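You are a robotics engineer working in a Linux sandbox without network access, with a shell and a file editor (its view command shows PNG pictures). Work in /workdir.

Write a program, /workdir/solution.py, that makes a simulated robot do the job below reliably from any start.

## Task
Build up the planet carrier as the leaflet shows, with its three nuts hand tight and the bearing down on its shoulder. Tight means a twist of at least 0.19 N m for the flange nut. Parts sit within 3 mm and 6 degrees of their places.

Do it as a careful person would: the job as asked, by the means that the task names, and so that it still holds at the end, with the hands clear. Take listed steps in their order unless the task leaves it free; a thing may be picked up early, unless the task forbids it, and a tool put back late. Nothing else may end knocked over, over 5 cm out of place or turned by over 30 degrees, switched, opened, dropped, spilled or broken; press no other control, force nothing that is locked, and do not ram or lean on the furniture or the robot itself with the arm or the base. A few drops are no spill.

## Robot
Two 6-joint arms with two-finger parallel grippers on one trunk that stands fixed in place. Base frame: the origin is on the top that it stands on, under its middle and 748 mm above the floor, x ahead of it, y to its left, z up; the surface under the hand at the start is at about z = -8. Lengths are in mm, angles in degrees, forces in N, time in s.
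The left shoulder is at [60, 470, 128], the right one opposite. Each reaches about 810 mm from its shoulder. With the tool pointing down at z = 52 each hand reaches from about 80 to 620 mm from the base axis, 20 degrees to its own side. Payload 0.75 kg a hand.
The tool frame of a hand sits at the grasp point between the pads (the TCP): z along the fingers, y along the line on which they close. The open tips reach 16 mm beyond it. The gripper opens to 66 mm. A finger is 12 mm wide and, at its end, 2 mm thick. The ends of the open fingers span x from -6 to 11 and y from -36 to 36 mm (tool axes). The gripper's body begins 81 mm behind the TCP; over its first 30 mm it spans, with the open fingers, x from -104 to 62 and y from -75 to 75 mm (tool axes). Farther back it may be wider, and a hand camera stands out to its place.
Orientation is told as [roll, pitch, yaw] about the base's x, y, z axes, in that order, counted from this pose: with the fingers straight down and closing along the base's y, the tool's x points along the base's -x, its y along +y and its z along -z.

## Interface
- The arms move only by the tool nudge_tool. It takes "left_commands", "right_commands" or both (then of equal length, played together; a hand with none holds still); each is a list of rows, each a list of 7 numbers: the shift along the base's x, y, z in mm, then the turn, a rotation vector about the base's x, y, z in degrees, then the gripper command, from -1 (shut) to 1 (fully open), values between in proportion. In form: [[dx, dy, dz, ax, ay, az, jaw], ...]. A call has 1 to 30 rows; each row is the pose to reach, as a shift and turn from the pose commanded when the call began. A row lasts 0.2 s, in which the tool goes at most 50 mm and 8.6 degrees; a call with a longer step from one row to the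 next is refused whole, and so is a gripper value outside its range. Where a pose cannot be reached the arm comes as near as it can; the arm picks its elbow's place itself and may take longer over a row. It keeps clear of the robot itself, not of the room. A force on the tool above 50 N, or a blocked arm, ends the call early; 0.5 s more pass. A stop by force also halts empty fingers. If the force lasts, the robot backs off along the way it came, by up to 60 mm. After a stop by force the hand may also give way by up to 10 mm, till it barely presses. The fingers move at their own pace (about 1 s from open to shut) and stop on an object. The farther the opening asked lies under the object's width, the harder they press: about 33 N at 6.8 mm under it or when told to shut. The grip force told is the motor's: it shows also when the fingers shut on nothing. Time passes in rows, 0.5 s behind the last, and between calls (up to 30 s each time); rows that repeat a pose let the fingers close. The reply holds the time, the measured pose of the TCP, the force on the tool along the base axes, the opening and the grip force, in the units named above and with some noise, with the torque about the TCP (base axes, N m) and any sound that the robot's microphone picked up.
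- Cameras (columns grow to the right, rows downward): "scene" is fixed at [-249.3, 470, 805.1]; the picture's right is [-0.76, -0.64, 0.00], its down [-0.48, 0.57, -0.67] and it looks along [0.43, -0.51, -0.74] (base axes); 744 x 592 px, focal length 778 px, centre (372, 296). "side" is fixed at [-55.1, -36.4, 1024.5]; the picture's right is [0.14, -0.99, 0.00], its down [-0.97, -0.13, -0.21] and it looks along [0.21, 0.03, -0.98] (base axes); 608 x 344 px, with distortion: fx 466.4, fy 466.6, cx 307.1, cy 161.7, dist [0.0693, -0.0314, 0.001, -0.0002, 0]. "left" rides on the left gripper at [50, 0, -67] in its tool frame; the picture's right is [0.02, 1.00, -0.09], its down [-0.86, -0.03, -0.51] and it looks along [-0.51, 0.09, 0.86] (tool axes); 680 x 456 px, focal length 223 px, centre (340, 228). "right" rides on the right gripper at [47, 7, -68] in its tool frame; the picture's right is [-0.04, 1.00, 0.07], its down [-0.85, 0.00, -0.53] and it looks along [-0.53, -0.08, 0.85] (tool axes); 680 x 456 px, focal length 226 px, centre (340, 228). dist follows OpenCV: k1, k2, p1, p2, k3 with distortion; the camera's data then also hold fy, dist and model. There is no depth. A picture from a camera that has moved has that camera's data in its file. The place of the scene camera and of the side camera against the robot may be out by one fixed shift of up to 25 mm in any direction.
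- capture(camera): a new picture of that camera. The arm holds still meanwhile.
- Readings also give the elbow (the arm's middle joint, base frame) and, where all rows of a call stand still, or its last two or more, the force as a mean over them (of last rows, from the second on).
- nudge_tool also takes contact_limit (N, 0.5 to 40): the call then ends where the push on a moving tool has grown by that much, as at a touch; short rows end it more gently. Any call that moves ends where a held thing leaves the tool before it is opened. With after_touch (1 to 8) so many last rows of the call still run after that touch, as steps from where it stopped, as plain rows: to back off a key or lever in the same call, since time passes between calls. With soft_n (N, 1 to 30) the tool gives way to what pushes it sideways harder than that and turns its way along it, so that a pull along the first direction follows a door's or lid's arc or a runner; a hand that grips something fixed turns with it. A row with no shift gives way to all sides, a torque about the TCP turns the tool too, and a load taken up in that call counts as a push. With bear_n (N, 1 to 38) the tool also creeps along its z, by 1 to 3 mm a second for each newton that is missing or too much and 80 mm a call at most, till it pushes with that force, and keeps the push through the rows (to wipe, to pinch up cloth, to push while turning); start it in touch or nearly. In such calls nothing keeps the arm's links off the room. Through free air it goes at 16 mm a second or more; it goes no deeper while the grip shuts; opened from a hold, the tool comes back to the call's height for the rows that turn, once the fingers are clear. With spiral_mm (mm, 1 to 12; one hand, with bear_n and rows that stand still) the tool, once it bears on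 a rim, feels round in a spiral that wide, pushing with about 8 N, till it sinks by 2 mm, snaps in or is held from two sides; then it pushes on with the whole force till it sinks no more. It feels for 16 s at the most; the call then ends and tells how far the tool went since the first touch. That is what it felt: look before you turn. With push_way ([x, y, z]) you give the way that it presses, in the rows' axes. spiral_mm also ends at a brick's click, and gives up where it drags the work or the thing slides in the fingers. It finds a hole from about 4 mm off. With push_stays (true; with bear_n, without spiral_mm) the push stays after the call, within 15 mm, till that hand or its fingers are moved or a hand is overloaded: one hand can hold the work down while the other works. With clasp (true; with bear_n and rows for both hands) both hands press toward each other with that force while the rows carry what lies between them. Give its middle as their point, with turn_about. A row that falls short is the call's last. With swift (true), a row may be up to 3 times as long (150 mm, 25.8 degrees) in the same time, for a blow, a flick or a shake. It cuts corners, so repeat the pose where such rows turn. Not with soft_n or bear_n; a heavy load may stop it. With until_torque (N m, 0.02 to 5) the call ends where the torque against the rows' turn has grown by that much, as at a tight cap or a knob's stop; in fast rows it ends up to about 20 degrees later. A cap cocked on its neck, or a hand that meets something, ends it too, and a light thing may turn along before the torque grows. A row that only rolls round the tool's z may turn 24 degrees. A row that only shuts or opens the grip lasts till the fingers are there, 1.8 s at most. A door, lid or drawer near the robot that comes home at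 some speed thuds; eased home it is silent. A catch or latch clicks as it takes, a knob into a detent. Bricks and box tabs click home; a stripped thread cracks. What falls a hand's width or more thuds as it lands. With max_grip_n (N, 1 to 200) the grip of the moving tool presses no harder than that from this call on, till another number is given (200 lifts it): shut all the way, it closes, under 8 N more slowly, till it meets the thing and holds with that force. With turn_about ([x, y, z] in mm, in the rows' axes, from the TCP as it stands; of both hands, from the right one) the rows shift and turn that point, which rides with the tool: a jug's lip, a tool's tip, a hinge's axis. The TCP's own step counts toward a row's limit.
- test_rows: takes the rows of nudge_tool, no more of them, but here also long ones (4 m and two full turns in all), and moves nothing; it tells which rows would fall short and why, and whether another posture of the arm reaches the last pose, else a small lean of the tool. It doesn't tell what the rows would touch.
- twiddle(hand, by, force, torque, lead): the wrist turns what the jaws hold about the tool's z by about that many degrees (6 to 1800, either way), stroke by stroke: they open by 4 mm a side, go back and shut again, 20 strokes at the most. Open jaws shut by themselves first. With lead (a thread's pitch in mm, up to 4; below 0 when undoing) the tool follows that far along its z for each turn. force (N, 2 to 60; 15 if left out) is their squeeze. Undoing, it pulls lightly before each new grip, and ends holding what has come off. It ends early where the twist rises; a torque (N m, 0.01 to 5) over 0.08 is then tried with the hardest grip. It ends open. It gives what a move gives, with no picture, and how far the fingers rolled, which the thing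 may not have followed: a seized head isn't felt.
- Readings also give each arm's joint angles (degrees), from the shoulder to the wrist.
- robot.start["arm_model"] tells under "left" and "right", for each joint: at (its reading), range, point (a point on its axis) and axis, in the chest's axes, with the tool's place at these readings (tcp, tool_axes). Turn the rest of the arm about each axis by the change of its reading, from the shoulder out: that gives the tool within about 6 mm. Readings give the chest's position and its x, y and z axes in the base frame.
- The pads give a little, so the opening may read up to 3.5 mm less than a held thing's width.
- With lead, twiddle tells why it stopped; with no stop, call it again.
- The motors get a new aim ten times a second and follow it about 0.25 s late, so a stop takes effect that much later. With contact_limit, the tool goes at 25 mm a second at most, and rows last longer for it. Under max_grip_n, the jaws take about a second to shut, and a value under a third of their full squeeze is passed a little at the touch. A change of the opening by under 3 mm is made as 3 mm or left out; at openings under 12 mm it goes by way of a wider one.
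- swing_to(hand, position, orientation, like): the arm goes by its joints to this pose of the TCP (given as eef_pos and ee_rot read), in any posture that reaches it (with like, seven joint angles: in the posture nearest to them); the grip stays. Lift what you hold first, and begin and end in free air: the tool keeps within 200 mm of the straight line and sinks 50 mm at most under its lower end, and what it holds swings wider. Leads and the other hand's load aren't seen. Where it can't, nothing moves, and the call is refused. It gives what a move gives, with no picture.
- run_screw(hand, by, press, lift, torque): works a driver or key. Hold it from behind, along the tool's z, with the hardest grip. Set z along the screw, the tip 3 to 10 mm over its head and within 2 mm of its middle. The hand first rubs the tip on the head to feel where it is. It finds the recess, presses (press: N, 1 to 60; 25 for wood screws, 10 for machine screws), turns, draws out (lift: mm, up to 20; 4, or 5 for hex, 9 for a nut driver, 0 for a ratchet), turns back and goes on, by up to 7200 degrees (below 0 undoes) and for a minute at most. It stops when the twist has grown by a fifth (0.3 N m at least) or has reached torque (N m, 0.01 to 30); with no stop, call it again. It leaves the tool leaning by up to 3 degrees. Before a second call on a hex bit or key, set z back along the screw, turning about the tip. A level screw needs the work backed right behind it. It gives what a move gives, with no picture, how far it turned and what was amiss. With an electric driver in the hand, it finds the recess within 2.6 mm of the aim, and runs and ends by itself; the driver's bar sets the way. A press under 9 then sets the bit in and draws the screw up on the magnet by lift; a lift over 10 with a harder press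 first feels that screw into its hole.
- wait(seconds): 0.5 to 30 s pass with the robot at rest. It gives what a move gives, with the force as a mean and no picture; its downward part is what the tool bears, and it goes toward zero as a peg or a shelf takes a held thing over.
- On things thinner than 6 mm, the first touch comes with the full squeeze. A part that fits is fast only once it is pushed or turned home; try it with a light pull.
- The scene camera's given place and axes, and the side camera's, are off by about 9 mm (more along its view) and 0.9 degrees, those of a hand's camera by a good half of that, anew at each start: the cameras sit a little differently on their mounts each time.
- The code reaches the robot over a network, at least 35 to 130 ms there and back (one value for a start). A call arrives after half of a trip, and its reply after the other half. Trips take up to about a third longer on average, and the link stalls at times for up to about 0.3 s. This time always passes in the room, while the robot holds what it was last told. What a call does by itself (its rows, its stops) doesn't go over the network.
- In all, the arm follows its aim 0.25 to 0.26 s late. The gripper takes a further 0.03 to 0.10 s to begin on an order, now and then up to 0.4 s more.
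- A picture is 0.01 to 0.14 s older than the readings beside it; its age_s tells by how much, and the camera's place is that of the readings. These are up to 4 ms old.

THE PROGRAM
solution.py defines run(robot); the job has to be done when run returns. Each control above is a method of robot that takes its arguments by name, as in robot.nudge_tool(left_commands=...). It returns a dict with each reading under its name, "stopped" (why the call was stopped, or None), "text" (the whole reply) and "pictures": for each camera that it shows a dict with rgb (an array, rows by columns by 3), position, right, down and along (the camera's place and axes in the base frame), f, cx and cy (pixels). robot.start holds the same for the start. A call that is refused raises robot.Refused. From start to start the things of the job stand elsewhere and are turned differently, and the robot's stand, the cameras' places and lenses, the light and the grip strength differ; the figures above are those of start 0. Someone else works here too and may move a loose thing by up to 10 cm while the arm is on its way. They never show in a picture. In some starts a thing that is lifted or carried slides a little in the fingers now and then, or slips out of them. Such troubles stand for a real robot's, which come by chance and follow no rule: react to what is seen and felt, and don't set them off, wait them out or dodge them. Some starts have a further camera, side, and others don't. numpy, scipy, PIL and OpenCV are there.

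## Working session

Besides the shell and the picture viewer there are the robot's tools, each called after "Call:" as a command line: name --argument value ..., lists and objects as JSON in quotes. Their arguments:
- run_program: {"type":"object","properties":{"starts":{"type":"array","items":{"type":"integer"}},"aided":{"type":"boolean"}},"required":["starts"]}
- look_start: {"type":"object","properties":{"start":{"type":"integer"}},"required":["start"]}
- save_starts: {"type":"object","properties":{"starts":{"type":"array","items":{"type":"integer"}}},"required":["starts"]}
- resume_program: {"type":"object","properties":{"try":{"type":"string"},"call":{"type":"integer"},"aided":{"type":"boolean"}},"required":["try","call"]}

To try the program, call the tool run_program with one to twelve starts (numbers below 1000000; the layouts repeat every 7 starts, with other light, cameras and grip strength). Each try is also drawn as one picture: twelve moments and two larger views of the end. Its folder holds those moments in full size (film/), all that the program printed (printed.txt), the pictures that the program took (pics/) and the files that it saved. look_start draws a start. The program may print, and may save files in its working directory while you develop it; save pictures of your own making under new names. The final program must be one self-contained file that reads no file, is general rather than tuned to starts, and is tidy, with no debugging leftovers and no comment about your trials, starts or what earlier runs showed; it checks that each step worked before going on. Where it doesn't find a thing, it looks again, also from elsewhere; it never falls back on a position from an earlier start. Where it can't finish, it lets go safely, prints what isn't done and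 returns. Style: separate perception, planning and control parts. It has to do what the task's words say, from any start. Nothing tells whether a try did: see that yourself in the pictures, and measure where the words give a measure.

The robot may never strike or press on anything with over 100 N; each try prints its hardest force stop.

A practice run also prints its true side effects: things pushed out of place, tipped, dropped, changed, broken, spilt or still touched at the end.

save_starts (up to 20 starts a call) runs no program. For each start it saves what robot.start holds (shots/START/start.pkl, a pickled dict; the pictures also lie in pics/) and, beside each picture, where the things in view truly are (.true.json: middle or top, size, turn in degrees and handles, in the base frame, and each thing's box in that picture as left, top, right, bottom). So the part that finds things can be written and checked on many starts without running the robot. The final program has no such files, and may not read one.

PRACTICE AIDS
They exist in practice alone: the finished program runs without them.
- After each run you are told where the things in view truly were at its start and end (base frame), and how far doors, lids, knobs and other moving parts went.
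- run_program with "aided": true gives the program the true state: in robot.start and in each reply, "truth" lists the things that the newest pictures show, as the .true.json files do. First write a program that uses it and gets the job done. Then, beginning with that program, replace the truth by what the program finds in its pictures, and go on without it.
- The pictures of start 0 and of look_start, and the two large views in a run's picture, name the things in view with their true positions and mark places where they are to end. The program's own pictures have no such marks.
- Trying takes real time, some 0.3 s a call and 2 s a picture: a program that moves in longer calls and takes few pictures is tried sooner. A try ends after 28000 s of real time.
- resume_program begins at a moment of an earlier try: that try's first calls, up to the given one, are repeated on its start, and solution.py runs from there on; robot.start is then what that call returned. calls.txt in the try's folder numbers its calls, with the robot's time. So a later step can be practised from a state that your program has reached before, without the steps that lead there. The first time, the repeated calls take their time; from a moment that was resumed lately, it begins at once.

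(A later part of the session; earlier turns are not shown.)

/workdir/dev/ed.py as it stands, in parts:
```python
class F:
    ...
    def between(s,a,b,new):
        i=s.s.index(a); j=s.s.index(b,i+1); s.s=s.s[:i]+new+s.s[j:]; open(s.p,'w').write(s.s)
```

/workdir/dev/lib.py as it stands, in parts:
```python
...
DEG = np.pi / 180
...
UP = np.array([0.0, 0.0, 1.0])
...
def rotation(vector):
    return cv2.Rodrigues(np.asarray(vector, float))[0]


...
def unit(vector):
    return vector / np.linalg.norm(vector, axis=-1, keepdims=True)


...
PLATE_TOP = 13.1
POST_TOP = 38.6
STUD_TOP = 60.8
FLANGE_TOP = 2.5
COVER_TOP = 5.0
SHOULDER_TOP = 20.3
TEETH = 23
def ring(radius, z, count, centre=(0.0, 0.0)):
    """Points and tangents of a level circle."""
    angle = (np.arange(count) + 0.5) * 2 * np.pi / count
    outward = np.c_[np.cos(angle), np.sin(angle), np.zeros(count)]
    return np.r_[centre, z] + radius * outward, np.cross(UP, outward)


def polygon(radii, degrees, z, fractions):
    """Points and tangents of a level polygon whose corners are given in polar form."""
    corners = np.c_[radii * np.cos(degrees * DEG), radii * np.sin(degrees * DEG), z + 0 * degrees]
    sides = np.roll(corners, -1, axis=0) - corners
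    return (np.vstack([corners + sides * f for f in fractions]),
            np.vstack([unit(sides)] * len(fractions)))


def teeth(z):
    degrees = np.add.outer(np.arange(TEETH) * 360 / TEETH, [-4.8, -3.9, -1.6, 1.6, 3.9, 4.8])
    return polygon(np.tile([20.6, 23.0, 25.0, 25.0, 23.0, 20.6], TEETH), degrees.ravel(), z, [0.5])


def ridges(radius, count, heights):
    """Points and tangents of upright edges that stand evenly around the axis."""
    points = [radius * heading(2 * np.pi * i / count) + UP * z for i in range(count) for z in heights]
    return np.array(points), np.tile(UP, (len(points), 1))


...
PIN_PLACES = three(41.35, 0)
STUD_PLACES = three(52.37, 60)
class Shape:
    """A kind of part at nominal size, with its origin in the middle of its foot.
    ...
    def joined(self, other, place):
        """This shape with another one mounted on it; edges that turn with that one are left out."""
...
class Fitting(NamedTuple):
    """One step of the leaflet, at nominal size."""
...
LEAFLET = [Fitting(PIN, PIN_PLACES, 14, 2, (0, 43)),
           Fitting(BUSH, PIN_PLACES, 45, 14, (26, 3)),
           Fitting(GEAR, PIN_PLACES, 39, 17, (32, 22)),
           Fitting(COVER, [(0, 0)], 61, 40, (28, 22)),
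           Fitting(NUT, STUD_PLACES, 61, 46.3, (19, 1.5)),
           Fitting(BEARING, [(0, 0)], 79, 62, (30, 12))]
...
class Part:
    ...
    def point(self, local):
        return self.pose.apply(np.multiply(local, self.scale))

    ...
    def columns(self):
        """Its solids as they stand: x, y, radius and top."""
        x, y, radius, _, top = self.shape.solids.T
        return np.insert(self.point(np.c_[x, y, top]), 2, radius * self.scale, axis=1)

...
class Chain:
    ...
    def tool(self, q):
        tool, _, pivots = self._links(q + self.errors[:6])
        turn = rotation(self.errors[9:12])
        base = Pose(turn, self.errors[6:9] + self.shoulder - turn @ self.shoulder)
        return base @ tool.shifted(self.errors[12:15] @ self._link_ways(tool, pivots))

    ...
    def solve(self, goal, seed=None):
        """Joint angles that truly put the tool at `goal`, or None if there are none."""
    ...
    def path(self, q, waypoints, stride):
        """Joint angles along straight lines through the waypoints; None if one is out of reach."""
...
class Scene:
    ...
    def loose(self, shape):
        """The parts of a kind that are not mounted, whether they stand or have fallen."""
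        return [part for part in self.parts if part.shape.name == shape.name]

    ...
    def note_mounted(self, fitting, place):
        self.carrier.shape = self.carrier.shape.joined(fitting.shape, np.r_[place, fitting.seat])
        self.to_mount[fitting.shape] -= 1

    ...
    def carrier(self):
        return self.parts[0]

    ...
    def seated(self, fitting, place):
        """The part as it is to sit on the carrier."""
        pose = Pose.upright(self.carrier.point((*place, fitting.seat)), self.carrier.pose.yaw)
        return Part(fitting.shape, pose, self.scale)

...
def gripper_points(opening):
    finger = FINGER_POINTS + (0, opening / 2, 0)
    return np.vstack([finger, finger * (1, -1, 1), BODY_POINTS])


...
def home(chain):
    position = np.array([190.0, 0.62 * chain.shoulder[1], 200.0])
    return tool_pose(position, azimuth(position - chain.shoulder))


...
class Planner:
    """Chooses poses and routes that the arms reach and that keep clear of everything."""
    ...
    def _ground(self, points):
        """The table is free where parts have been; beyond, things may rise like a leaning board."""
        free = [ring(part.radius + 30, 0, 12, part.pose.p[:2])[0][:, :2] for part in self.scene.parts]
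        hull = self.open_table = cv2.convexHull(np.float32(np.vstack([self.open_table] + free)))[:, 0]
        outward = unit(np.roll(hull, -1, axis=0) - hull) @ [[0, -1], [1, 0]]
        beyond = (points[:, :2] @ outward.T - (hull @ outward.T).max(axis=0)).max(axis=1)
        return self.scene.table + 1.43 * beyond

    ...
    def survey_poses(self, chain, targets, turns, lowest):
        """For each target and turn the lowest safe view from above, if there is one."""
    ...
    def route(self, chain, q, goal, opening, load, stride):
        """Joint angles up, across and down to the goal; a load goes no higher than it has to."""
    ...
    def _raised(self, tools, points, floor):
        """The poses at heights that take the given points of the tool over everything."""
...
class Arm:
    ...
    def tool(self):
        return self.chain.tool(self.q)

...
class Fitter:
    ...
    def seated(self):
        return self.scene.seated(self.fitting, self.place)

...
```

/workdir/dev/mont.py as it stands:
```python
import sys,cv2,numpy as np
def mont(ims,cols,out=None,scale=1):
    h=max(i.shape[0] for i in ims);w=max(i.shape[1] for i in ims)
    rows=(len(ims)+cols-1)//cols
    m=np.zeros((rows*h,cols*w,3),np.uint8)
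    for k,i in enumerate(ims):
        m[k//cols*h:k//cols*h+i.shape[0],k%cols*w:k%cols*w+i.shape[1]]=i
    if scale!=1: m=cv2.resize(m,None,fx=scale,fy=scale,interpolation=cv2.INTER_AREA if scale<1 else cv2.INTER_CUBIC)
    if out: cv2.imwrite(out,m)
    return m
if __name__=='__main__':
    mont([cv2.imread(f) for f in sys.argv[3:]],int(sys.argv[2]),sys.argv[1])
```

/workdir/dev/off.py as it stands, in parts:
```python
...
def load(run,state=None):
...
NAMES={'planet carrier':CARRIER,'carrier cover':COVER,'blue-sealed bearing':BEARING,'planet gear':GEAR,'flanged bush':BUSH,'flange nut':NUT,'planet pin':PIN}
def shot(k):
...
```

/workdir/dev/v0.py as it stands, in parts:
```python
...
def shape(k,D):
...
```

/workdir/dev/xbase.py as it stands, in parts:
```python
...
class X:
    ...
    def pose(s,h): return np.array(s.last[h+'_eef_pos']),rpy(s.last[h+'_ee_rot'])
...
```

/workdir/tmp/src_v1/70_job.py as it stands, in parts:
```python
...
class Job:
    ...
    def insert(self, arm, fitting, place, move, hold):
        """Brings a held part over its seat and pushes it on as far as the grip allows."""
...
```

```bash
cd /workdir && cat dev/dev.py dev/job.py dev/off.py dev/build.sh dev/ed.py; cat tmp/feas.py; cat tmp/feas2.py; ls runs | tail -20; nproc; free -m
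```

```text
# ---- dev harness ----
import pickle, time, os, sys, traceback
np.set_printoptions(precision=2,suppress=True,linewidth=220)
LOG=[];NPIC=[0]
def P(*a): print(*a,file=open("dbg.txt","a"))
class Spy:
    def __init__(s,r):
        s._r=r; s.start=r.start; s.Refused=r.Refused; s.n=0; s.truth=None; LOG.append(('start',None,s._strip(r.start)))
    def _strip(s,r):
        d={k:v for k,v in r.items() if k!='pictures'}
        d['pictures']={c:{k:v for k,v in p.items() if k!='rgb'} for c,p in (r.get('pictures') or {}).items()}
        return d
    def __getattr__(s,name):
        def f(**k):
            r=getattr(s._r,name)(**k); s.n+=1; LOG.append((name,k,s._strip(r))); s.last=r if 'time_s' in r else getattr(s,'__dict__').get('last')
            if r.get('truth'): s.truth=r['truth']
            return r
        return f
_vi=View.__init__
def _vinit(s,picture,*a):
    _vi(s,picture,*a); s.rgb=np.asarray(picture['rgb']); s.n=len(LOG)-1
View.__init__=_vinit
def draw(view,parts,name,k=2):
    im=cv2.resize(np.ascontiguousarray(view.rgb[...,::-1]),None,fx=k,fy=k,interpolation=cv2.INTER_CUBIC)
    for p in parts:
        pts,_=view.edges_of(p,parts)
        if len(pts):
            for u in (view.project(pts)+.5)*k-.5: cv2.circle(im,tuple(int(v) for v in np.round(u*8)),8,(0,255,0),-1,cv2.LINE_AA,3)
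    os.makedirs('ov',exist_ok=True); cv2.imwrite(f'ov/{view.n:04d}_{name}.jpg',im)
def errs(ch): return ch.errors/np.repeat([DEG,DEG,1,DEG,1,1,DEG],3)
job_run=run
def run(robot):
    spy=Spy(robot)
    try: main(spy)
    except Exception: P(traceback.format_exc()); print(traceback.format_exc()[-90:])
    finally: pickle.dump(LOG,open('log.pkl','wb'))
def savestate(J):
    S=J.scene
    pickle.dump(([(a.chain.errors,a.chain.told_mount.R,a.chain.told_mount.p,a.aim) for a in J.arms],S.table,S.scale,[(p.shape.name,p.pose.R,p.pose.p) for p in S.parts],J.arms[0].robot.start['arm_model']),open('state.pkl','wb'))
def dev_bearings(J,W,V):
    S=J.scene; savestate(J.hands)
    for p in S.parts: P('found',p.shape.name,p.pose.p,round(agreement(p,[v for v in V+W if v.faces(p)],S.parts),2))
    P('scale',S.scale,'table',S.table,'n',len(W),len(V),'call',len(LOG)-1)
    for a in J.hands.arms: P('errs',errs(a.chain))
    P('misfit',np.array([S.misfit(w) for w in W]))
    if len(S.parts)<15: print('only',len(S.parts))
def main(robot):
    job_run(robot); P('DONE',time.process_time())
"""offline helpers: load(run) -> L, chains, scene, mk(i) view of call i"""
import sys,pickle,time; sys.path.insert(0,'/workdir/dev')
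from lib import *
from mont import mont
np.set_printoptions(precision=2,suppress=True,linewidth=220)
SH={s.name:s for s in list(KIT)+[CARRIER]}
import glob,json
def load(run,state=None):
    L=pickle.load(open(f'/workdir/runs/{run}/log.pkl','rb')); st=L[0][2]
    A,table,scale,parts,model=pickle.load(open(f'/workdir/runs/{state or run}/state.pkl','rb'))[:5]
    ch={h:Chain(model[h],st['chest position']) for h in HANDS}; S=Scene(ch.values())
    for h,a in zip(HANDS,A): ch[h].errors=a[0]; ch[h].told_mount=Pose(a[1],a[2])
    S.table,S.scale=table,scale; S.parts=[Part(SH[n],Pose(R,p),scale) for n,R,p in parts]
    files=sorted((f for f in glob.glob(f'/workdir/runs/{run}/pics/*.png') if not f.split('/')[-1].startswith('000_')),key=lambda f:int(f.split('/')[-1].split('_')[0]))
    def qof(i,h):
        rd=next(d for _,_,d in L[i::-1] if 'left_eef_pos' in d)
        return ch[h].joints_of(read_tool(rd,h),np.radians(rd[h+'_joint angles'])[MOVING_JOINTS]),rd
    def mk(i):
        h=L[i][1]['camera']; q,rd=qof(i,h)
        pic=dict(L[i][2]['pictures'][h])
        if 'rgb' not in pic: pic['rgb']=cv2.imread(files[mk.all.index(i)])[...,::-1]
        v=View(pic,ch[h],q,rd[h+'_opening']); v.rgb=np.asarray(pic['rgb']); v.n=i; v.hand=h
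        return v
    mk.q=qof; mk.all=[i for i,l in enumerate(L) if l[0]=='capture' and l[1]['camera'] in HANDS]
    return L,ch,S,mk
def draw(view,parts,k=2,others=None,crop=None):
    im=cv2.resize(np.ascontiguousarray(view.rgb[...,::-1]),None,fx=k,fy=k,interpolation=cv2.INTER_CUBIC)
    for p in parts:
        pts,_=view.edges_of(p,parts if others is None else others)
        if len(pts):
            for u in (view.project(pts)+.5)*k-.5: cv2.circle(im,tuple(int(v) for v in np.round(u*8)),8,(0,255,0),-1,cv2.LINE_AA,3)
    if crop is not None:
        c,w=crop; u=(view.project(np.array(c))+.5)*k
        im=cv2.getRectSubPix(im,(w,w),(float(int(u[0]))+.5,float(int(u[1]))+.5))
    return im
def moves(L,ch,h,aim,qof):
    """per nudge of hand h: i, aim, q, tau (Nm)"""
    c=ch[h]; T=c.told_tool(aim); out=[]; e=c.errors
    for i,(n,k,d) in enumerate(L):
        if n=='nudge_tool' and h+'_commands' in k:
            r=np.array(k[h+'_commands'][-1]); T=T.stepped(np.r_[r[:3],r[3:6]*DEG]); q=qof(i,h)[0]
            c.errors=e*0; a=c.solve(T,q); J=c.jacobian(q,c.tool(q).p); c.errors=e
            tau=-J.T@np.r_[np.array(d[h+'_ft_force'])/1000,d[h+'_torque']]
            out.append((i,a,q,tau,J))
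    return out

NAMES={'planet carrier':CARRIER,'carrier cover':COVER,'blue-sealed bearing':BEARING,'planet gear':GEAR,'flanged bush':BUSH,'flange nut':NUT,'planet pin':PIN}
def shot(k):
    st=pickle.load(open(f'/workdir/shots/{k}/start.pkl','rb')); T={}
    for f in glob.glob(f'/workdir/shots/{k}/pics/*.true.json'):
        d=json.load(open(f))
        for e in d.get('things',d): T[tuple(e['centre'])]=e
    ch={h:Chain(st['arm_model'][h],st['chest position']) for h in HANDS}
    for h in HANDS: ch[h].told_mount=read_tool(st,h).inverse()@read_camera(st['pictures'][h])
    S=Scene(ch.values()); c=[e for e in T.values() if e['name']=='planet carrier'][0]
    S.scale=c['size'][0]/132.7; S.table=c['foot_top_z'][0]
    for n,sh in NAMES.items():
        S.parts+=[Part(sh,Pose.upright((*e['centre'][:2],S.table),(e['yaw']+90)*DEG),S.scale) for e in T.values() if e['name'].split()[-1]==n.split()[-1]]
    return st,ch,S,T
#!/bin/bash
# build.sh            -> release build (no #dev lines) ; build.sh dev/dev.py dev/job.py -> dev build
cd /workdir
cat src/*.py | grep -v '#dev$' > dev/lib.py
if [ $# = 0 ]; then cp dev/lib.py solution.py; else cat src/*.py "$@" > solution.py; fi
python3 -B dev/names.py
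class F:
    def __init__(s,n):
        import glob
        s.p=glob.glob(f'/workdir/src/{n}*.py')[0] if not n.endswith('.py') else '/workdir/'+n; s.s=open(s.p).read()
    def __call__(s,a,b):
        assert a in s.s,('MISSING',a)
        s.s=s.s.replace(a,b); open(s.p,'w').write(s.s)
    def between(s,a,b,new):
        i=s.s.index(a); j=s.s.index(b,i+1); s.s=s.s[:i]+new+s.s[j:]; open(s.p,'w').write(s.s)
import sys; sys.path.insert(0,'dev')
from off import *
for k in map(int,sys.argv[1:]):
    st,ch,S,T=shot(k); Pl=Planner(S); t0=time.time(); out=[]; nm={c:h[0] for h,c in ch.items()}
    Q={c:c.solve(home(c)) for c in ch.values()}
    out.append('n%d cal%s'%(len(S.parts),[len(Pl.calibration_poses(c)) for c in ch.values()]))
    def go(m,end):
        c=m.chain; g=m.part.pose@m.grip; w=opening_for(m.width)
        p1=Pl.route(c,Q[c],g.shifted(UP*45),w,None,33.)
        c1=min(Pl.clearance(c.tool(q),w) for q in p1)
        S.parts.remove(m.part); ld=m.part.at(m.grip.inverse())
        p2=Pl.route(c,c.solve(g),m.release.shifted(UP*end),m.part.width,ld,20.); Q[c]=p2[-1]
        c2=min(Pl.clearance(c.tool(q),m.part.width) for q in p2)
        lean=round(180-g.tilt/DEG)
        return '%s%s%s'%(nm[c],'/%d'%lean if lean else '', '(c%d,%d,r%d,%d)'%(c1,c2,len(p1),len(p2)) if min(c1,c2)<5 or max(len(p1),len(p2))>36 else '')
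    for f in LEAFLET:
        out.append(f.shape.name)
        for pl in f.places:
            seated=S.seated(f,pl)
            if not S.loose(f.shape): out.append('none'); continue
            m=Pl.plan_mounting(S.loose(f.shape),seated)
            if m is None:
                m=next(filter(None,(Pl.plan_shift(p,seated) for p in S.loose(f.shape))),None)
                if m is None: out.append('STUCK%s'%[p.pose.p[:2].tolist() for p in S.loose(f.shape)]); S.parts.remove(S.loose(f.shape)[0]); continue
                out.append('shift:'+go(m,36)); m.part.pose=m.release@m.grip.inverse(); S.parts.append(m.part)
                m=Pl.plan_mounting(S.loose(f.shape),seated)
            out.append(go(m,36+(f.entry-f.seat)))
            if f.shape is NUT:
                a,b=Pl.roll_range(m.chain,m.chain.solve(m.release.shifted(UP*9)),30*S.scale); out[-1]+='[%d]'%((b-a)/DEG)
            S.note_mounted(f,pl)
    print(k,' '.join(out),'%.0fs'%(time.time()-t0),flush=True)
import sys; sys.path.insert(0,'dev')
from off import *
rng=np.random.default_rng(int(sys.argv[1]))
for k in map(int,sys.argv[2:]):
  for fi,F in enumerate(FALLEN):
    out=[]
    for tr in range(4):
        st,ch,S,T=shot(k); Pl=Planner(S); Pl._ground(np.zeros((1,3))); nm={c:h[0] for h,c in ch.items()}
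        for f in LEAFLET:
            if f.shape.name==F.name: break
            for pl in f.places: S.parts.remove(S.loose(f.shape)[0]); S.note_mounted(f,pl)
        p0=S.loose(f.shape)[tr%3]; S.parts.remove(p0)
        while True:
            xy=p0.pose.p+(S.carrier.pose.p-p0.pose.p)*rng.uniform(0,.5)+np.r_[rng.normal(0,25,2),0]
            p=Part(F,Pose.upright(xy,rng.uniform(-3,3)),S.scale)
            cols=np.vstack([Pl._columns(),MAST])
            if (apart(p.columns()[:,None,:2],cols[:,:2])-cols[:,2]-p.columns()[:,2:3]).min()>0 and xy[0]>-30: break
        S.parts.append(p); t0=time.time(); seated=S.seated(f,f.places[0])
        m=Pl.plan_righting(p); tag='R'
        if m is None: m=Pl.plan_shift(p,seated); tag='S'
        if m is None:
            print('  spots',len(Pl.free_spots(p)),'yaw',round(p.pose.yaw/DEG),[(q.shape.name,round(apart(q.pose.p,p.pose.p))) for q in S.parts if 0<apart(q.pose.p,p.pose.p)<q.radius+50])
            for e in (False,True): print('  ',[[(round(Pl.clearance(g,opening_for(F.body.height*S.scale if e else p.width),[p])),''.join(nm[c] for c in ch.values() if c.solve(g) is not None)) for g in grips(p,l*DEG,e)[:2]] for l in (0,16,-16,32,-32)])
        if m is None: out.append('STUCK%s %.0fs'%(xy[:2].round(),time.time()-t0)); continue
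        g=p.pose@m.grip; c=m.chain; S.parts.remove(p); ld=p.at(m.grip.inverse())
        try: n=len(Pl.route(c,c.solve(g),m.release.shifted(UP*36),p.width,ld,20.))
        except Failure: n=-1
        ft=(m.release@ld.pose@F.rest).tilt/DEG
        out.append('%s%s %d>%d t%d r%d %.0fs'%(tag,nm[c],180-g.tilt/DEG,180-m.release.tilt/DEG,ft,n,time.time()-t0))
    print(k,fi,F.name,' | '.join(out),flush=True)
006_start3
007_start3
008_start3
009_start3
010_start3
011_start3
012_start3
013_start3
014_start3
015_start0
016_start0
016_start3
017_start1
017_start2
017_start5
017_start6
018_start1
018_start2
018_start5
018_start6
2
               total        used        free      shared  buff/cache   available
Mem:            3983         353        3571          13         287        3630
Swap:              0           0           0
```

```bash
cd /workdir && grep -n -E "refresh|FAILURE|TAKE|gone" runs/018_start5/dbg.txt | tail -60
```

```text
22:TAKE 94 left pin [174.81 231.36  -6.12] [ 64.  -9. 130.  -0.  59.   5.]
45:TAKE 149 left pin [ 72.12 164.51  -6.17] [ 88.  -2. 122.   0.  60.  -2.]
68:TAKE 198 left pin [ 71.73 221.14  -6.2 ] [ 87. -12. 132.   0.  60.  -3.]
92:TAKE 248 left bush [223.81 139.78  -6.49] [ 64.  11. 110.  -0.  60.   4.]
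121:TAKE 314 left bush [ -2.2  213.58  -6.43] [103.  -7. 132.  -0.  55.   2.]
148:TAKE 368 left bush [ 71.87 315.05  -6.19] [ 86. -30. 151.  -0.  59.  -5.]
150:FAILURE 369 the bush has moved
151:refresh gear [ 0.14 -0.29  0.08] 2 0.7
152:refresh gear [ 0.15 -0.44  0.09] 3 0.67
153:refresh bush [-4.43  6.73 -0.01] 3 0.04
154:gone bush [ 71.87 315.05  -6.19]
159:TAKE 402 left bush [ -5.12 305.24  -6.08] [111. -25. 147.  -0.  57.   2.]
186:TAKE 458 left gear [297.51 133.48  -6.65] [55. 18. 99.  0. 63. -7.]
226:TAKE 533 left gear [297.34 252.89  -6.64] [ 43.   3. 121.   0.  56. -26.]
261:TAKE 618 left gear [175.84 384.94  -6.48] [ 36. -33. 153.   0.  60.   3.]
287:FAILURE 675 the arm has no way there
288:refresh carrier [ 0.46  0.05 -0.39] 3 0.78
289:refresh cover [0.07 0.17 0.3 ] 3 0.86
290:FAILURE 685 the arm has no way there
291:refresh carrier [ 0.07 -0.02  0.05] 3 0.77
292:refresh cover [ 0.07 -0.04  0.19] 3 0.86
293:FAILURE 695 the arm has no way there
294:refresh carrier [-0.03  0.03  0.02] 3 0.77
295:refresh cover [-0.14 -0.04 -0.06] 3 0.86
296:FAILURE 705 the arm has no way there
297:refresh carrier [ 0.02 -0.19 -0.22] 3 0.77
298:refresh cover [ 0.05 -0.07 -0.03] 3 0.87
299:FAILURE 715 the arm has no way there
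300:refresh carrier [-0.    0.19  0.23] 3 0.76
301:refresh cover [ 0.02  0.08 -0.02] 3 0.86
302:FAILURE 725 the arm has no way there
303:refresh carrier [ 0.   -0.06  0.  ] 3 0.77
304:refresh cover [-0.11 -0.13 -0.09] 3 0.86
305:FAILURE 735 the arm has no way there
306:refresh carrier [-0.09 -0.06 -0.06] 3 0.77
307:refresh cover [ 0.03 -0.    0.06] 3 0.87
308:FAILURE 745 the arm has no way there
309:refresh carrier [ 0.01  0.1  -0.04] 3 0.77
310:refresh cover [-0.02  0.2  -0.03] 3 0.87
311:FAILURE 755 the arm has no way there
312:refresh carrier [ 0.02 -0.09 -0.06] 3 0.75
313:refresh cover [-0.04 -0.16 -0.1 ] 3 0.86
314:FAILURE 765 the arm has no way there
315:refresh carrier [ 0.02 -0.06  0.11] 3 0.77
316:refresh cover [-0.02 -0.26  0.03] 3 0.87
317:FAILURE 775 the arm has no way there
318:refresh carrier [-0.1   0.12 -0.06] 3 0.78
319:refresh cover [-0.03  0.37  0.25] 3 0.86
320:FAILURE 785 the arm has no way there
```

```bash
cd /workdir && cat tmp/t16.py; python3 -B tmp/t16.py 018_start5 664 700
```

```text
import sys; sys.path.insert(0,'dev')
from off import *
run=sys.argv[1]; L=pickle.load(open(f'runs/{run}/log.pkl','rb'))
for i in range(int(sys.argv[2]),int(sys.argv[3])):
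    n,k,d=L[i]
    if n=='capture': print(i,n); continue
    h=k.get('hand') or ('left' if 'left_commands' in k else 'right')
    print(i,n[:5],h[0],len(k.get(h+'_commands',[])),d['time_s'],d[h+'_eef_pos'],d[h+'_ee_rot'],d[h+'_ft_force'],d[h+'_torque'][2],d[h+'_opening'],d.get('sound') or '',(d['stopped'] or '')[:60])
664 nudge l 2 754.3 [188.4, -23.7, 35.5] [-0.1, -0.4, -35.8] [0.6, 0.1, 9.8] -0.02 50.8  
665 nudge l 2 755.2 [188.8, -23.6, 32.6] [-0.3, -0.6, -35.8] [0.7, -1.5, 10.3] -0.04 50.8  
666 nudge l 2 756.2 [188.6, -23.9, 31.6] [-0.3, -0.7, -35.8] [0.1, -0.5, 12.2] -0.03 50.8  
667 nudge l 2 757.2 [188.6, -23.9, 31.6] [-0.4, -0.7, -35.8] [1.0, -1.6, 12.4] 0.0 50.8  
668 nudge l 4 758.6 [188.5, -23.8, 31.6] [-0.3, -0.7, -35.8] [0.3, -2.0, 2.9] -0.02 50.8  
669 capture
670 nudge l 3 760.7 [188.7, -23.8, 31.6] [-0.3, -0.7, -35.8] [0.1, -0.9, 0.9] 0.0 66.0  
671 nudge l 5 762.2 [187.7, -20.2, 52.4] [0.8, 0.6, -35.9] [1.1, -0.2, -1.9] -0.02 66.0  
672 capture
673 nudge l 14 766.1 [189.0, 289.3, 192.7] [-0.2, 1.2, -54.4] [-0.7, -0.6, -2.6] 0.05 66.0  
674 nudge r 16 770.0 [249.8, 10.8, 91.6] [-1.1, 12.4, 28.8] [-4.0, -9.0, -0.9] 0.06 66.0  
675 capture
676 nudge r 16 774.1 [189.8, -288.9, 195.1] [-1.0, 0.7, 55.3] [1.0, 2.2, 0.6] -0.05 66.0  
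677 nudge l 16 778.0 [215.9, -13.0, 92.6] [-0.6, 12.9, -112.8] [-1.6, 7.5, 0.1] 0.05 66.0  
678 capture
679 nudge l 10 780.7 [240.9, -32.0, 92.2] [0.0, 12.9, -68.8] [-1.5, 3.8, -0.6] -0.06 66.0  
680 capture
681 nudge l 10 783.4 [272.0, -24.4, 81.1] [1.5, 13.6, -23.3] [4.7, -9.0, 0.7] -0.03 66.0  
682 capture
683 nudge l 14 787.7 [190.4, 288.0, 196.6] [-0.2, 0.4, -54.6] [0.3, -2.9, 1.3] 0.04 66.0  
684 nudge r 16 791.5 [250.5, 11.3, 92.9] [-1.2, 12.2, 29.0] [-2.9, -7.4, -1.5] 0.05 66.0  
685 capture
686 nudge r 16 795.7 [190.5, -290.6, 194.9] [-0.7, 1.0, 55.4] [1.7, 1.5, 0.7] -0.07 66.0  
687 nudge l 16 799.5 [216.9, -12.9, 93.1] [-1.0, 12.8, -112.8] [-2.0, 6.6, -1.4] 0.05 66.0  
688 capture
689 nudge l 10 802.2 [240.7, -31.4, 91.8] [0.1, 13.0, -68.8] [-2.5, 8.5, -1.4] -0.02 66.0  
690 capture
691 nudge l 10 804.9 [271.9, -22.3, 81.7] [1.5, 13.8, -23.1] [-0.7, 1.4, -1.3] -0.02 66.0  
692 capture
693 nudge l 14 809.3 [189.9, 288.3, 196.7] [-0.4, 0.6, -54.4] [0.8, -2.9, 1.6] 0.03 66.0  
694 nudge r 16 813.2 [250.2, 11.1, 92.6] [-1.2, 12.5, 28.8] [-3.2, -7.8, -0.9] -0.01 66.0  
695 capture
696 nudge r 16 817.3 [190.1, -290.1, 195.9] [-1.0, 0.7, 55.7] [1.8, 3.5, 0.5] -0.04 66.0  
697 nudge l 16 821.1 [216.6, -12.8, 92.4] [-0.7, 12.6, -112.6] [-2.1, 6.1, -0.6] 0.05 66.0  
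698 capture
699 nudge l 10 823.8 [240.7, -31.0, 92.2] [0.0, 13.1, -68.9] [-4.4, 9.3, -2.0] -0.06 66.0  
```

```bash
cd /workdir && cat > tmp/t18.py <<'E'
import sys; sys.path.insert(0,'dev')
from off import *
L,ch,S,mk=load('018_start5'); Pl=Planner(S); Pl._ground(np.zeros((1,3)))
for f in LEAFLET[:3]:
    for pl in f.places: S.parts.remove(S.loose(f.shape)[0]); S.note_mounted(f,pl)
c=ch['right']; seated=S.seated(LEAFLET[3],(0,0))
poses=Pl.survey_poses(c,[seated.pose.p],(-45,0,45),110)
q=c.solve(home(c))
for p in poses:
    print(p.p,p.yaw/DEG,c.solve(p)/DEG)
    try: q=Pl.route(c,q,p,66,None,33.)[-1]
    except Failure as e:
        print(e)
        line=c.path(q,[p],33.); tools=Pl._raised([c.tool(a) for a in [q]+line],gripper_points(66),95.)
        for t in tools: print(t.p,c.solve(t))
E
python3 -B tmp/t18.py
```

```text
[247.09  14.73 104.16] -152.36940855253505 [66.25 44.25 46.48  6.64 98.53 37.59]
[244.85  26.91 104.16] -132.36940855253508 [ 68.23  51.04  33.79   3.44 106.3   19.82]
[211.15  50.11 104.16] -62.36940855253507 [ 76.89  52.86  30.4   -9.11 105.67 -44.04]
```

```bash
cd /workdir && cat > tmp/t19.py <<'E'
import sys; sys.path.insert(0,'dev')
from off import *
for k in range(7):
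    st,ch,S,T=shot(k)
    for e in T.values():
        if e['name'].split()[-1] not in [n.split()[-1] for n in NAMES]: print(k,{a:b for a,b in e.items() if a not in('box','seen')})
    print('  carrier',S.carrier.pose.p)
E
python3 -B tmp/t19.py | cut -c1-260; grep -n -i -A3 "gear" runs/018_start1/printed.txt | head -20; ls runs/018_start1
```

```text
0 {'name': 'leaflet', 'centre': [485.0, 49.0, 129.0], 'size': [433.0, 198.0, 273.0], 'yaw': -82.0, 'tilt': 0, 'foot_top_z': [-8.0, 266.0]}
  carrier [183. -40.  -8.]
1 {'name': 'leaflet', 'centre': [522.0, -101.0, 127.0], 'size': [416.0, 191.0, 262.0], 'yaw': -92.0, 'tilt': 0, 'foot_top_z': [-4.0, 259.0]}
  carrier [230. -57.  -4.]
2 {'name': 'leaflet', 'centre': [417.0, 145.0, 117.0], 'size': [394.0, 181.0, 249.0], 'yaw': -72.0, 'tilt': 0, 'foot_top_z': [-7.0, 242.0]}
  carrier [218.  -6.  -7.]
3 {'name': 'leaflet', 'centre': [462.0, -23.0, 136.0], 'size': [445.0, 204.0, 281.0], 'yaw': -80.0, 'tilt': 0, 'foot_top_z': [-4.0, 277.0]}
  carrier [201. -19.  -4.]
4 {'name': 'leaflet', 'centre': [457.0, 44.0, 132.0], 'size': [449.0, 206.0, 283.0], 'yaw': -98.0, 'tilt': 0, 'foot_top_z': [-9.0, 274.0]}
  carrier [223.  -6.  -9.]
5 {'name': 'leaflet', 'centre': [492.0, 93.0, 126.0], 'size': [420.0, 193.0, 265.0], 'yaw': -81.0, 'tilt': 0, 'foot_top_z': [-7.0, 259.0]}
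  carrier [213.  14.  -7.]
6 {'name': 'leaflet', 'centre': [453.0, 61.0, 135.0], 'size': [445.0, 204.0, 281.0], 'yaw': -93.0, 'tilt': 0, 'foot_top_z': [-6.0, 275.0]}
  carrier [175. -30.  -6.]
4:Stopped, because a gear is nowhere to be seen. Not mounted: 1 x cover, 1 x bearing, 3 x gear, 3 x nut.
calls.txt
dbg.txt
film
film.png
log.pkl
ov
pics
printed.txt
solution.py
state.pkl
```

```bash
cd /workdir && cp -r src tmp/src_ctx4
cat > tmp/e1.py <<'E'
import sys; sys.path.insert(0,'dev')
from ed import F
f=F('10')
f.between('class Shape:','    def joined(','''class Shape:
    """A kind of part at nominal size, with its origin in the middle of its foot.

    rims:      its sharp edges, as points with tangents
    underside: further edges that show only from the side or from below
    solids:    upright cylinders (x, y, radius, bottom, top) that make up its body
    bore:      the radius of the hole along its axis
    marks:     rings (radius, height, weight) by which it is spotted; a negative weight means teeth
    pinches:   widths and heights at which the pads can take it; the first serves for mounting
    rests:     each tilt in degrees at which it can rest, and up to which tilt it falls into that
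    period:    the turn after which it looks the same, None if it is round
    """

    def __init__(self, name, rims, solids, marks, pinches, rests, underside=(), bore=0.0,
                 period=None, smooth=True):
        self.name, self.rims, self.underside, self.marks = name, rims, underside, marks
        self.pinches, self.rests, self.bore, self.period = pinches, rests, bore, period
        self.width, self.pinch = pinches[0][0], UP * pinches[0][1]
        self.solids = np.array(solids, float)
        self.walls = [s for s in self.solids if smooth and s[4] - s[3] > 14]
        self.radius = self.solids[:, 2].max()
        self.height = self.solids[:, 4].max()
        self.skin = np.vstack([
            ring(r, z, 2 + int(r * 1.2), (x, y))[0] for x, y, radius, bottom, top in self.solids
            for r in np.linspace(bore, radius, 2 + int((radius - bore) / 6))
            for z in np.linspace(bottom, top, 2 + int((top - bottom) / 5) * (r == radius))])

    def settling(self, tilt):
        """The tilt at which the part comes to rest if let go at this one, and how far it falls."""
        if max(self.rests.values()) == 90:
            tilt = min(tilt, 180 - tilt)
        rest = next((rest for rest, limit in self.rests.items() if tilt <= limit), 180)
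        return rest, abs(tilt - rest)

    def spun(self):
        """This shape with its edges strewn around the axis, so that its turn doesn't matter."""
        def strewn(curve):
            turns = np.array([rotation(UP * 2.4 * i) for i in range(len(curve[0]))])
            return tuple(np.einsum("ijk,ik->ij", turns, vectors) for vectors in curve)

        spun = copy.copy(self)
        spun.rims, spun.underside = list(map(strewn, self.rims)), list(map(strewn, self.underside))
        return spun

''')
f('''        whole.height = whole.solids[:, 4].max()
''','''        whole.height = whole.solids[:, 4].max()
        whole.bore = self.bore if np.any(place[:2]) else 0.0
''')
f('''        curves = list(self.rims)
''','''        curves = self.rims + list(self.underside if unit(eye)[2] < 0.55 else ())
''')
f.between('class Fallen:','class Fitting(','''CARRIER = Shape(
    "carrier",
    rims=[ring(66, PLATE_TOP, 120), ring(66, 0, 120), ring(12.45, PLATE_TOP, 32)]
    + [ring(8.62, PLATE_TOP, 24, c) for c in PIN_PLACES]
    + [ring(r, z, n, c) for c in STUD_PLACES
       for r, z, n in ((9.96, PLATE_TOP, 24), (9.96, POST_TOP, 24), (4.22, STUD_TOP, 16))],
    solids=[(0, 0, 66, 0, PLATE_TOP)]
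    + [(*c, 9.96, PLATE_TOP, POST_TOP) for c in STUD_PLACES]
    + [(*c, 5.15, POST_TOP, STUD_TOP) for c in STUD_PLACES],
    marks=[(66, PLATE_TOP, 2), (12.45, PLATE_TOP, 1)],
    pinches=[(132, 7)], rests={0: 0}, bore=12.45, period=120 * DEG)
COVER = Shape(
    "cover",
    rims=[ring(65.18, COVER_TOP, 120), ring(65.18, 0, 120), ring(15.85, COVER_TOP, 36),
          ring(15.85, SHOULDER_TOP, 36), ring(12.6, 37.3, 36)]
    + [ring(8.39, COVER_TOP, 24, c) for c in PIN_PLACES]
    + [ring(5.39, COVER_TOP, 20, c) for c in STUD_PLACES],
    solids=[(0, 0, 65.18, 0, COVER_TOP), (0, 0, 15.85, COVER_TOP, SHOULDER_TOP),
            (0, 0, 12.4, SHOULDER_TOP, 37.3)],
    marks=[(65.18, COVER_TOP, 2), (12.4, 37.3, 1)],
    pinches=[(25, 30)], rests={0: 50}, period=120 * DEG)
PIN = Shape(
    "pin",
    rims=[ring(7.95, 41.6, 24), ring(6.85, 43, 24), ring(7.95, 1.2, 24)],
    underside=[ring(6.85, 0, 24)],
    solids=[(0, 0, 7.95, 0, 41.6), (0, 0, 6.85, 41.6, 43)],
    marks=[(7.5, 42.2, 1)],
    pinches=[(16, 28), (16, 35), (16, 15), (16, 8)], rests={0: 10, 90: 90})
BUSH = Shape(
    "bush",
    rims=[ring(10.9, 24, 32), ring(8.1, 24, 24), ring(16, FLANGE_TOP, 40)],
    underside=[ring(16, 0, 40), ring(8.6, 0, 24)],
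    solids=[(0, 0, 16, 0, FLANGE_TOP), (0, 0, 10.9, FLANGE_TOP, 24)],
    marks=[(10.6, 24, 1), (7.8, 24, 1), (16.1, FLANGE_TOP, 1)],
    pinches=[(21.5, 12), (21.5, 18), (32, 5)], rests={0: 42, 104: 128, 180: 180}, bore=8.1)
GEAR = Shape(
    "gear",
    rims=[ring(11.7, 22.3, 48), teeth(22.3)],
    underside=[ring(11.7, 0, 48), teeth(0), ridges(25, TEETH, (3, 7, 11, 15, 19))],
    solids=[(0, 0, 25, 0, 22.3)],
    marks=[(11.3, 22, 1), (22.6, 22, -1)],
    pinches=[(50, 11), (50, 18)], rests={0: 50, 90: 90}, bore=11.2, period=2 * np.pi / TEETH,
    smooth=False)
BEARING = Shape(
    "bearing",
    rims=[ring(r, 11.75, 40) for r in (23.37, 19.98, 16.09, 12.46)] + [ring(23.37, 0, 40)],
    underside=[ring(r, 0, 40) for r in (19.98, 16.09, 12.46)],
    solids=[(0, 0, 23.37, 0, 11.75)],
    marks=[(r, 11.75, 1) for r in (23.37, 19.98, 16.09, 12.46)],
    pinches=[(47, 8)], rests={0: 55, 90: 90}, bore=12.46)
NUT = Shape(
    "nut",
    rims=[ring(5, 13, 20), ring(11, 1.5, 32),
          polygon(10.1, np.arange(6) * 60, 13, [0.2, 0.4, 0.6, 0.8])],
    underside=[ring(11, 0, 32), ring(5.3, 0, 20), ridges(10.1, 6, (3, 5, 7, 9, 11))],
    solids=[(0, 0, 11, 0, 1.5), (0, 0, 10.1, 1.5, 13)],
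    marks=[(4.9, 13, 1), (9.3, 13, 1), (11, 1.5, 0.5)],
    pinches=[(17, 9), (21.5, 8)], rests={0: 45, 101: 116, 180: 180}, bore=4.9, period=60 * DEG)

KIT = {COVER: 1, BEARING: 1, GEAR: 3, BUSH: 3, NUT: 3, PIN: 3}


''')
f.between('    def columns(self):','    @property\n    def radius','''    def columns(self):
        """Upright columns (x, y, radius, top) that hold its solids."""
        sine = np.sin(self.pose.tilt)
        discs = np.array([(x, y, z, radius) for x, y, radius, bottom, top in self.shape.solids
                          for z in np.linspace(top, bottom, 1 if self.pose.tilt < 5 * DEG else 4)])
        radii = discs[:, 3] * self.scale
        return np.insert(self.point(discs[:, :3]) + np.outer(radii * sine, UP), 2, radii, axis=1)

    @property
    def skin(self):
        return self.point(self.shape.skin)

    @property
    def middle(self):
        return self.point(UP * self.shape.height / 2)

    @property
    def is_upright(self):
        return self.pose.tilt < 1.5 * DEG

''')
E
python3 tmp/e1.py
```

```text
(no output)
```

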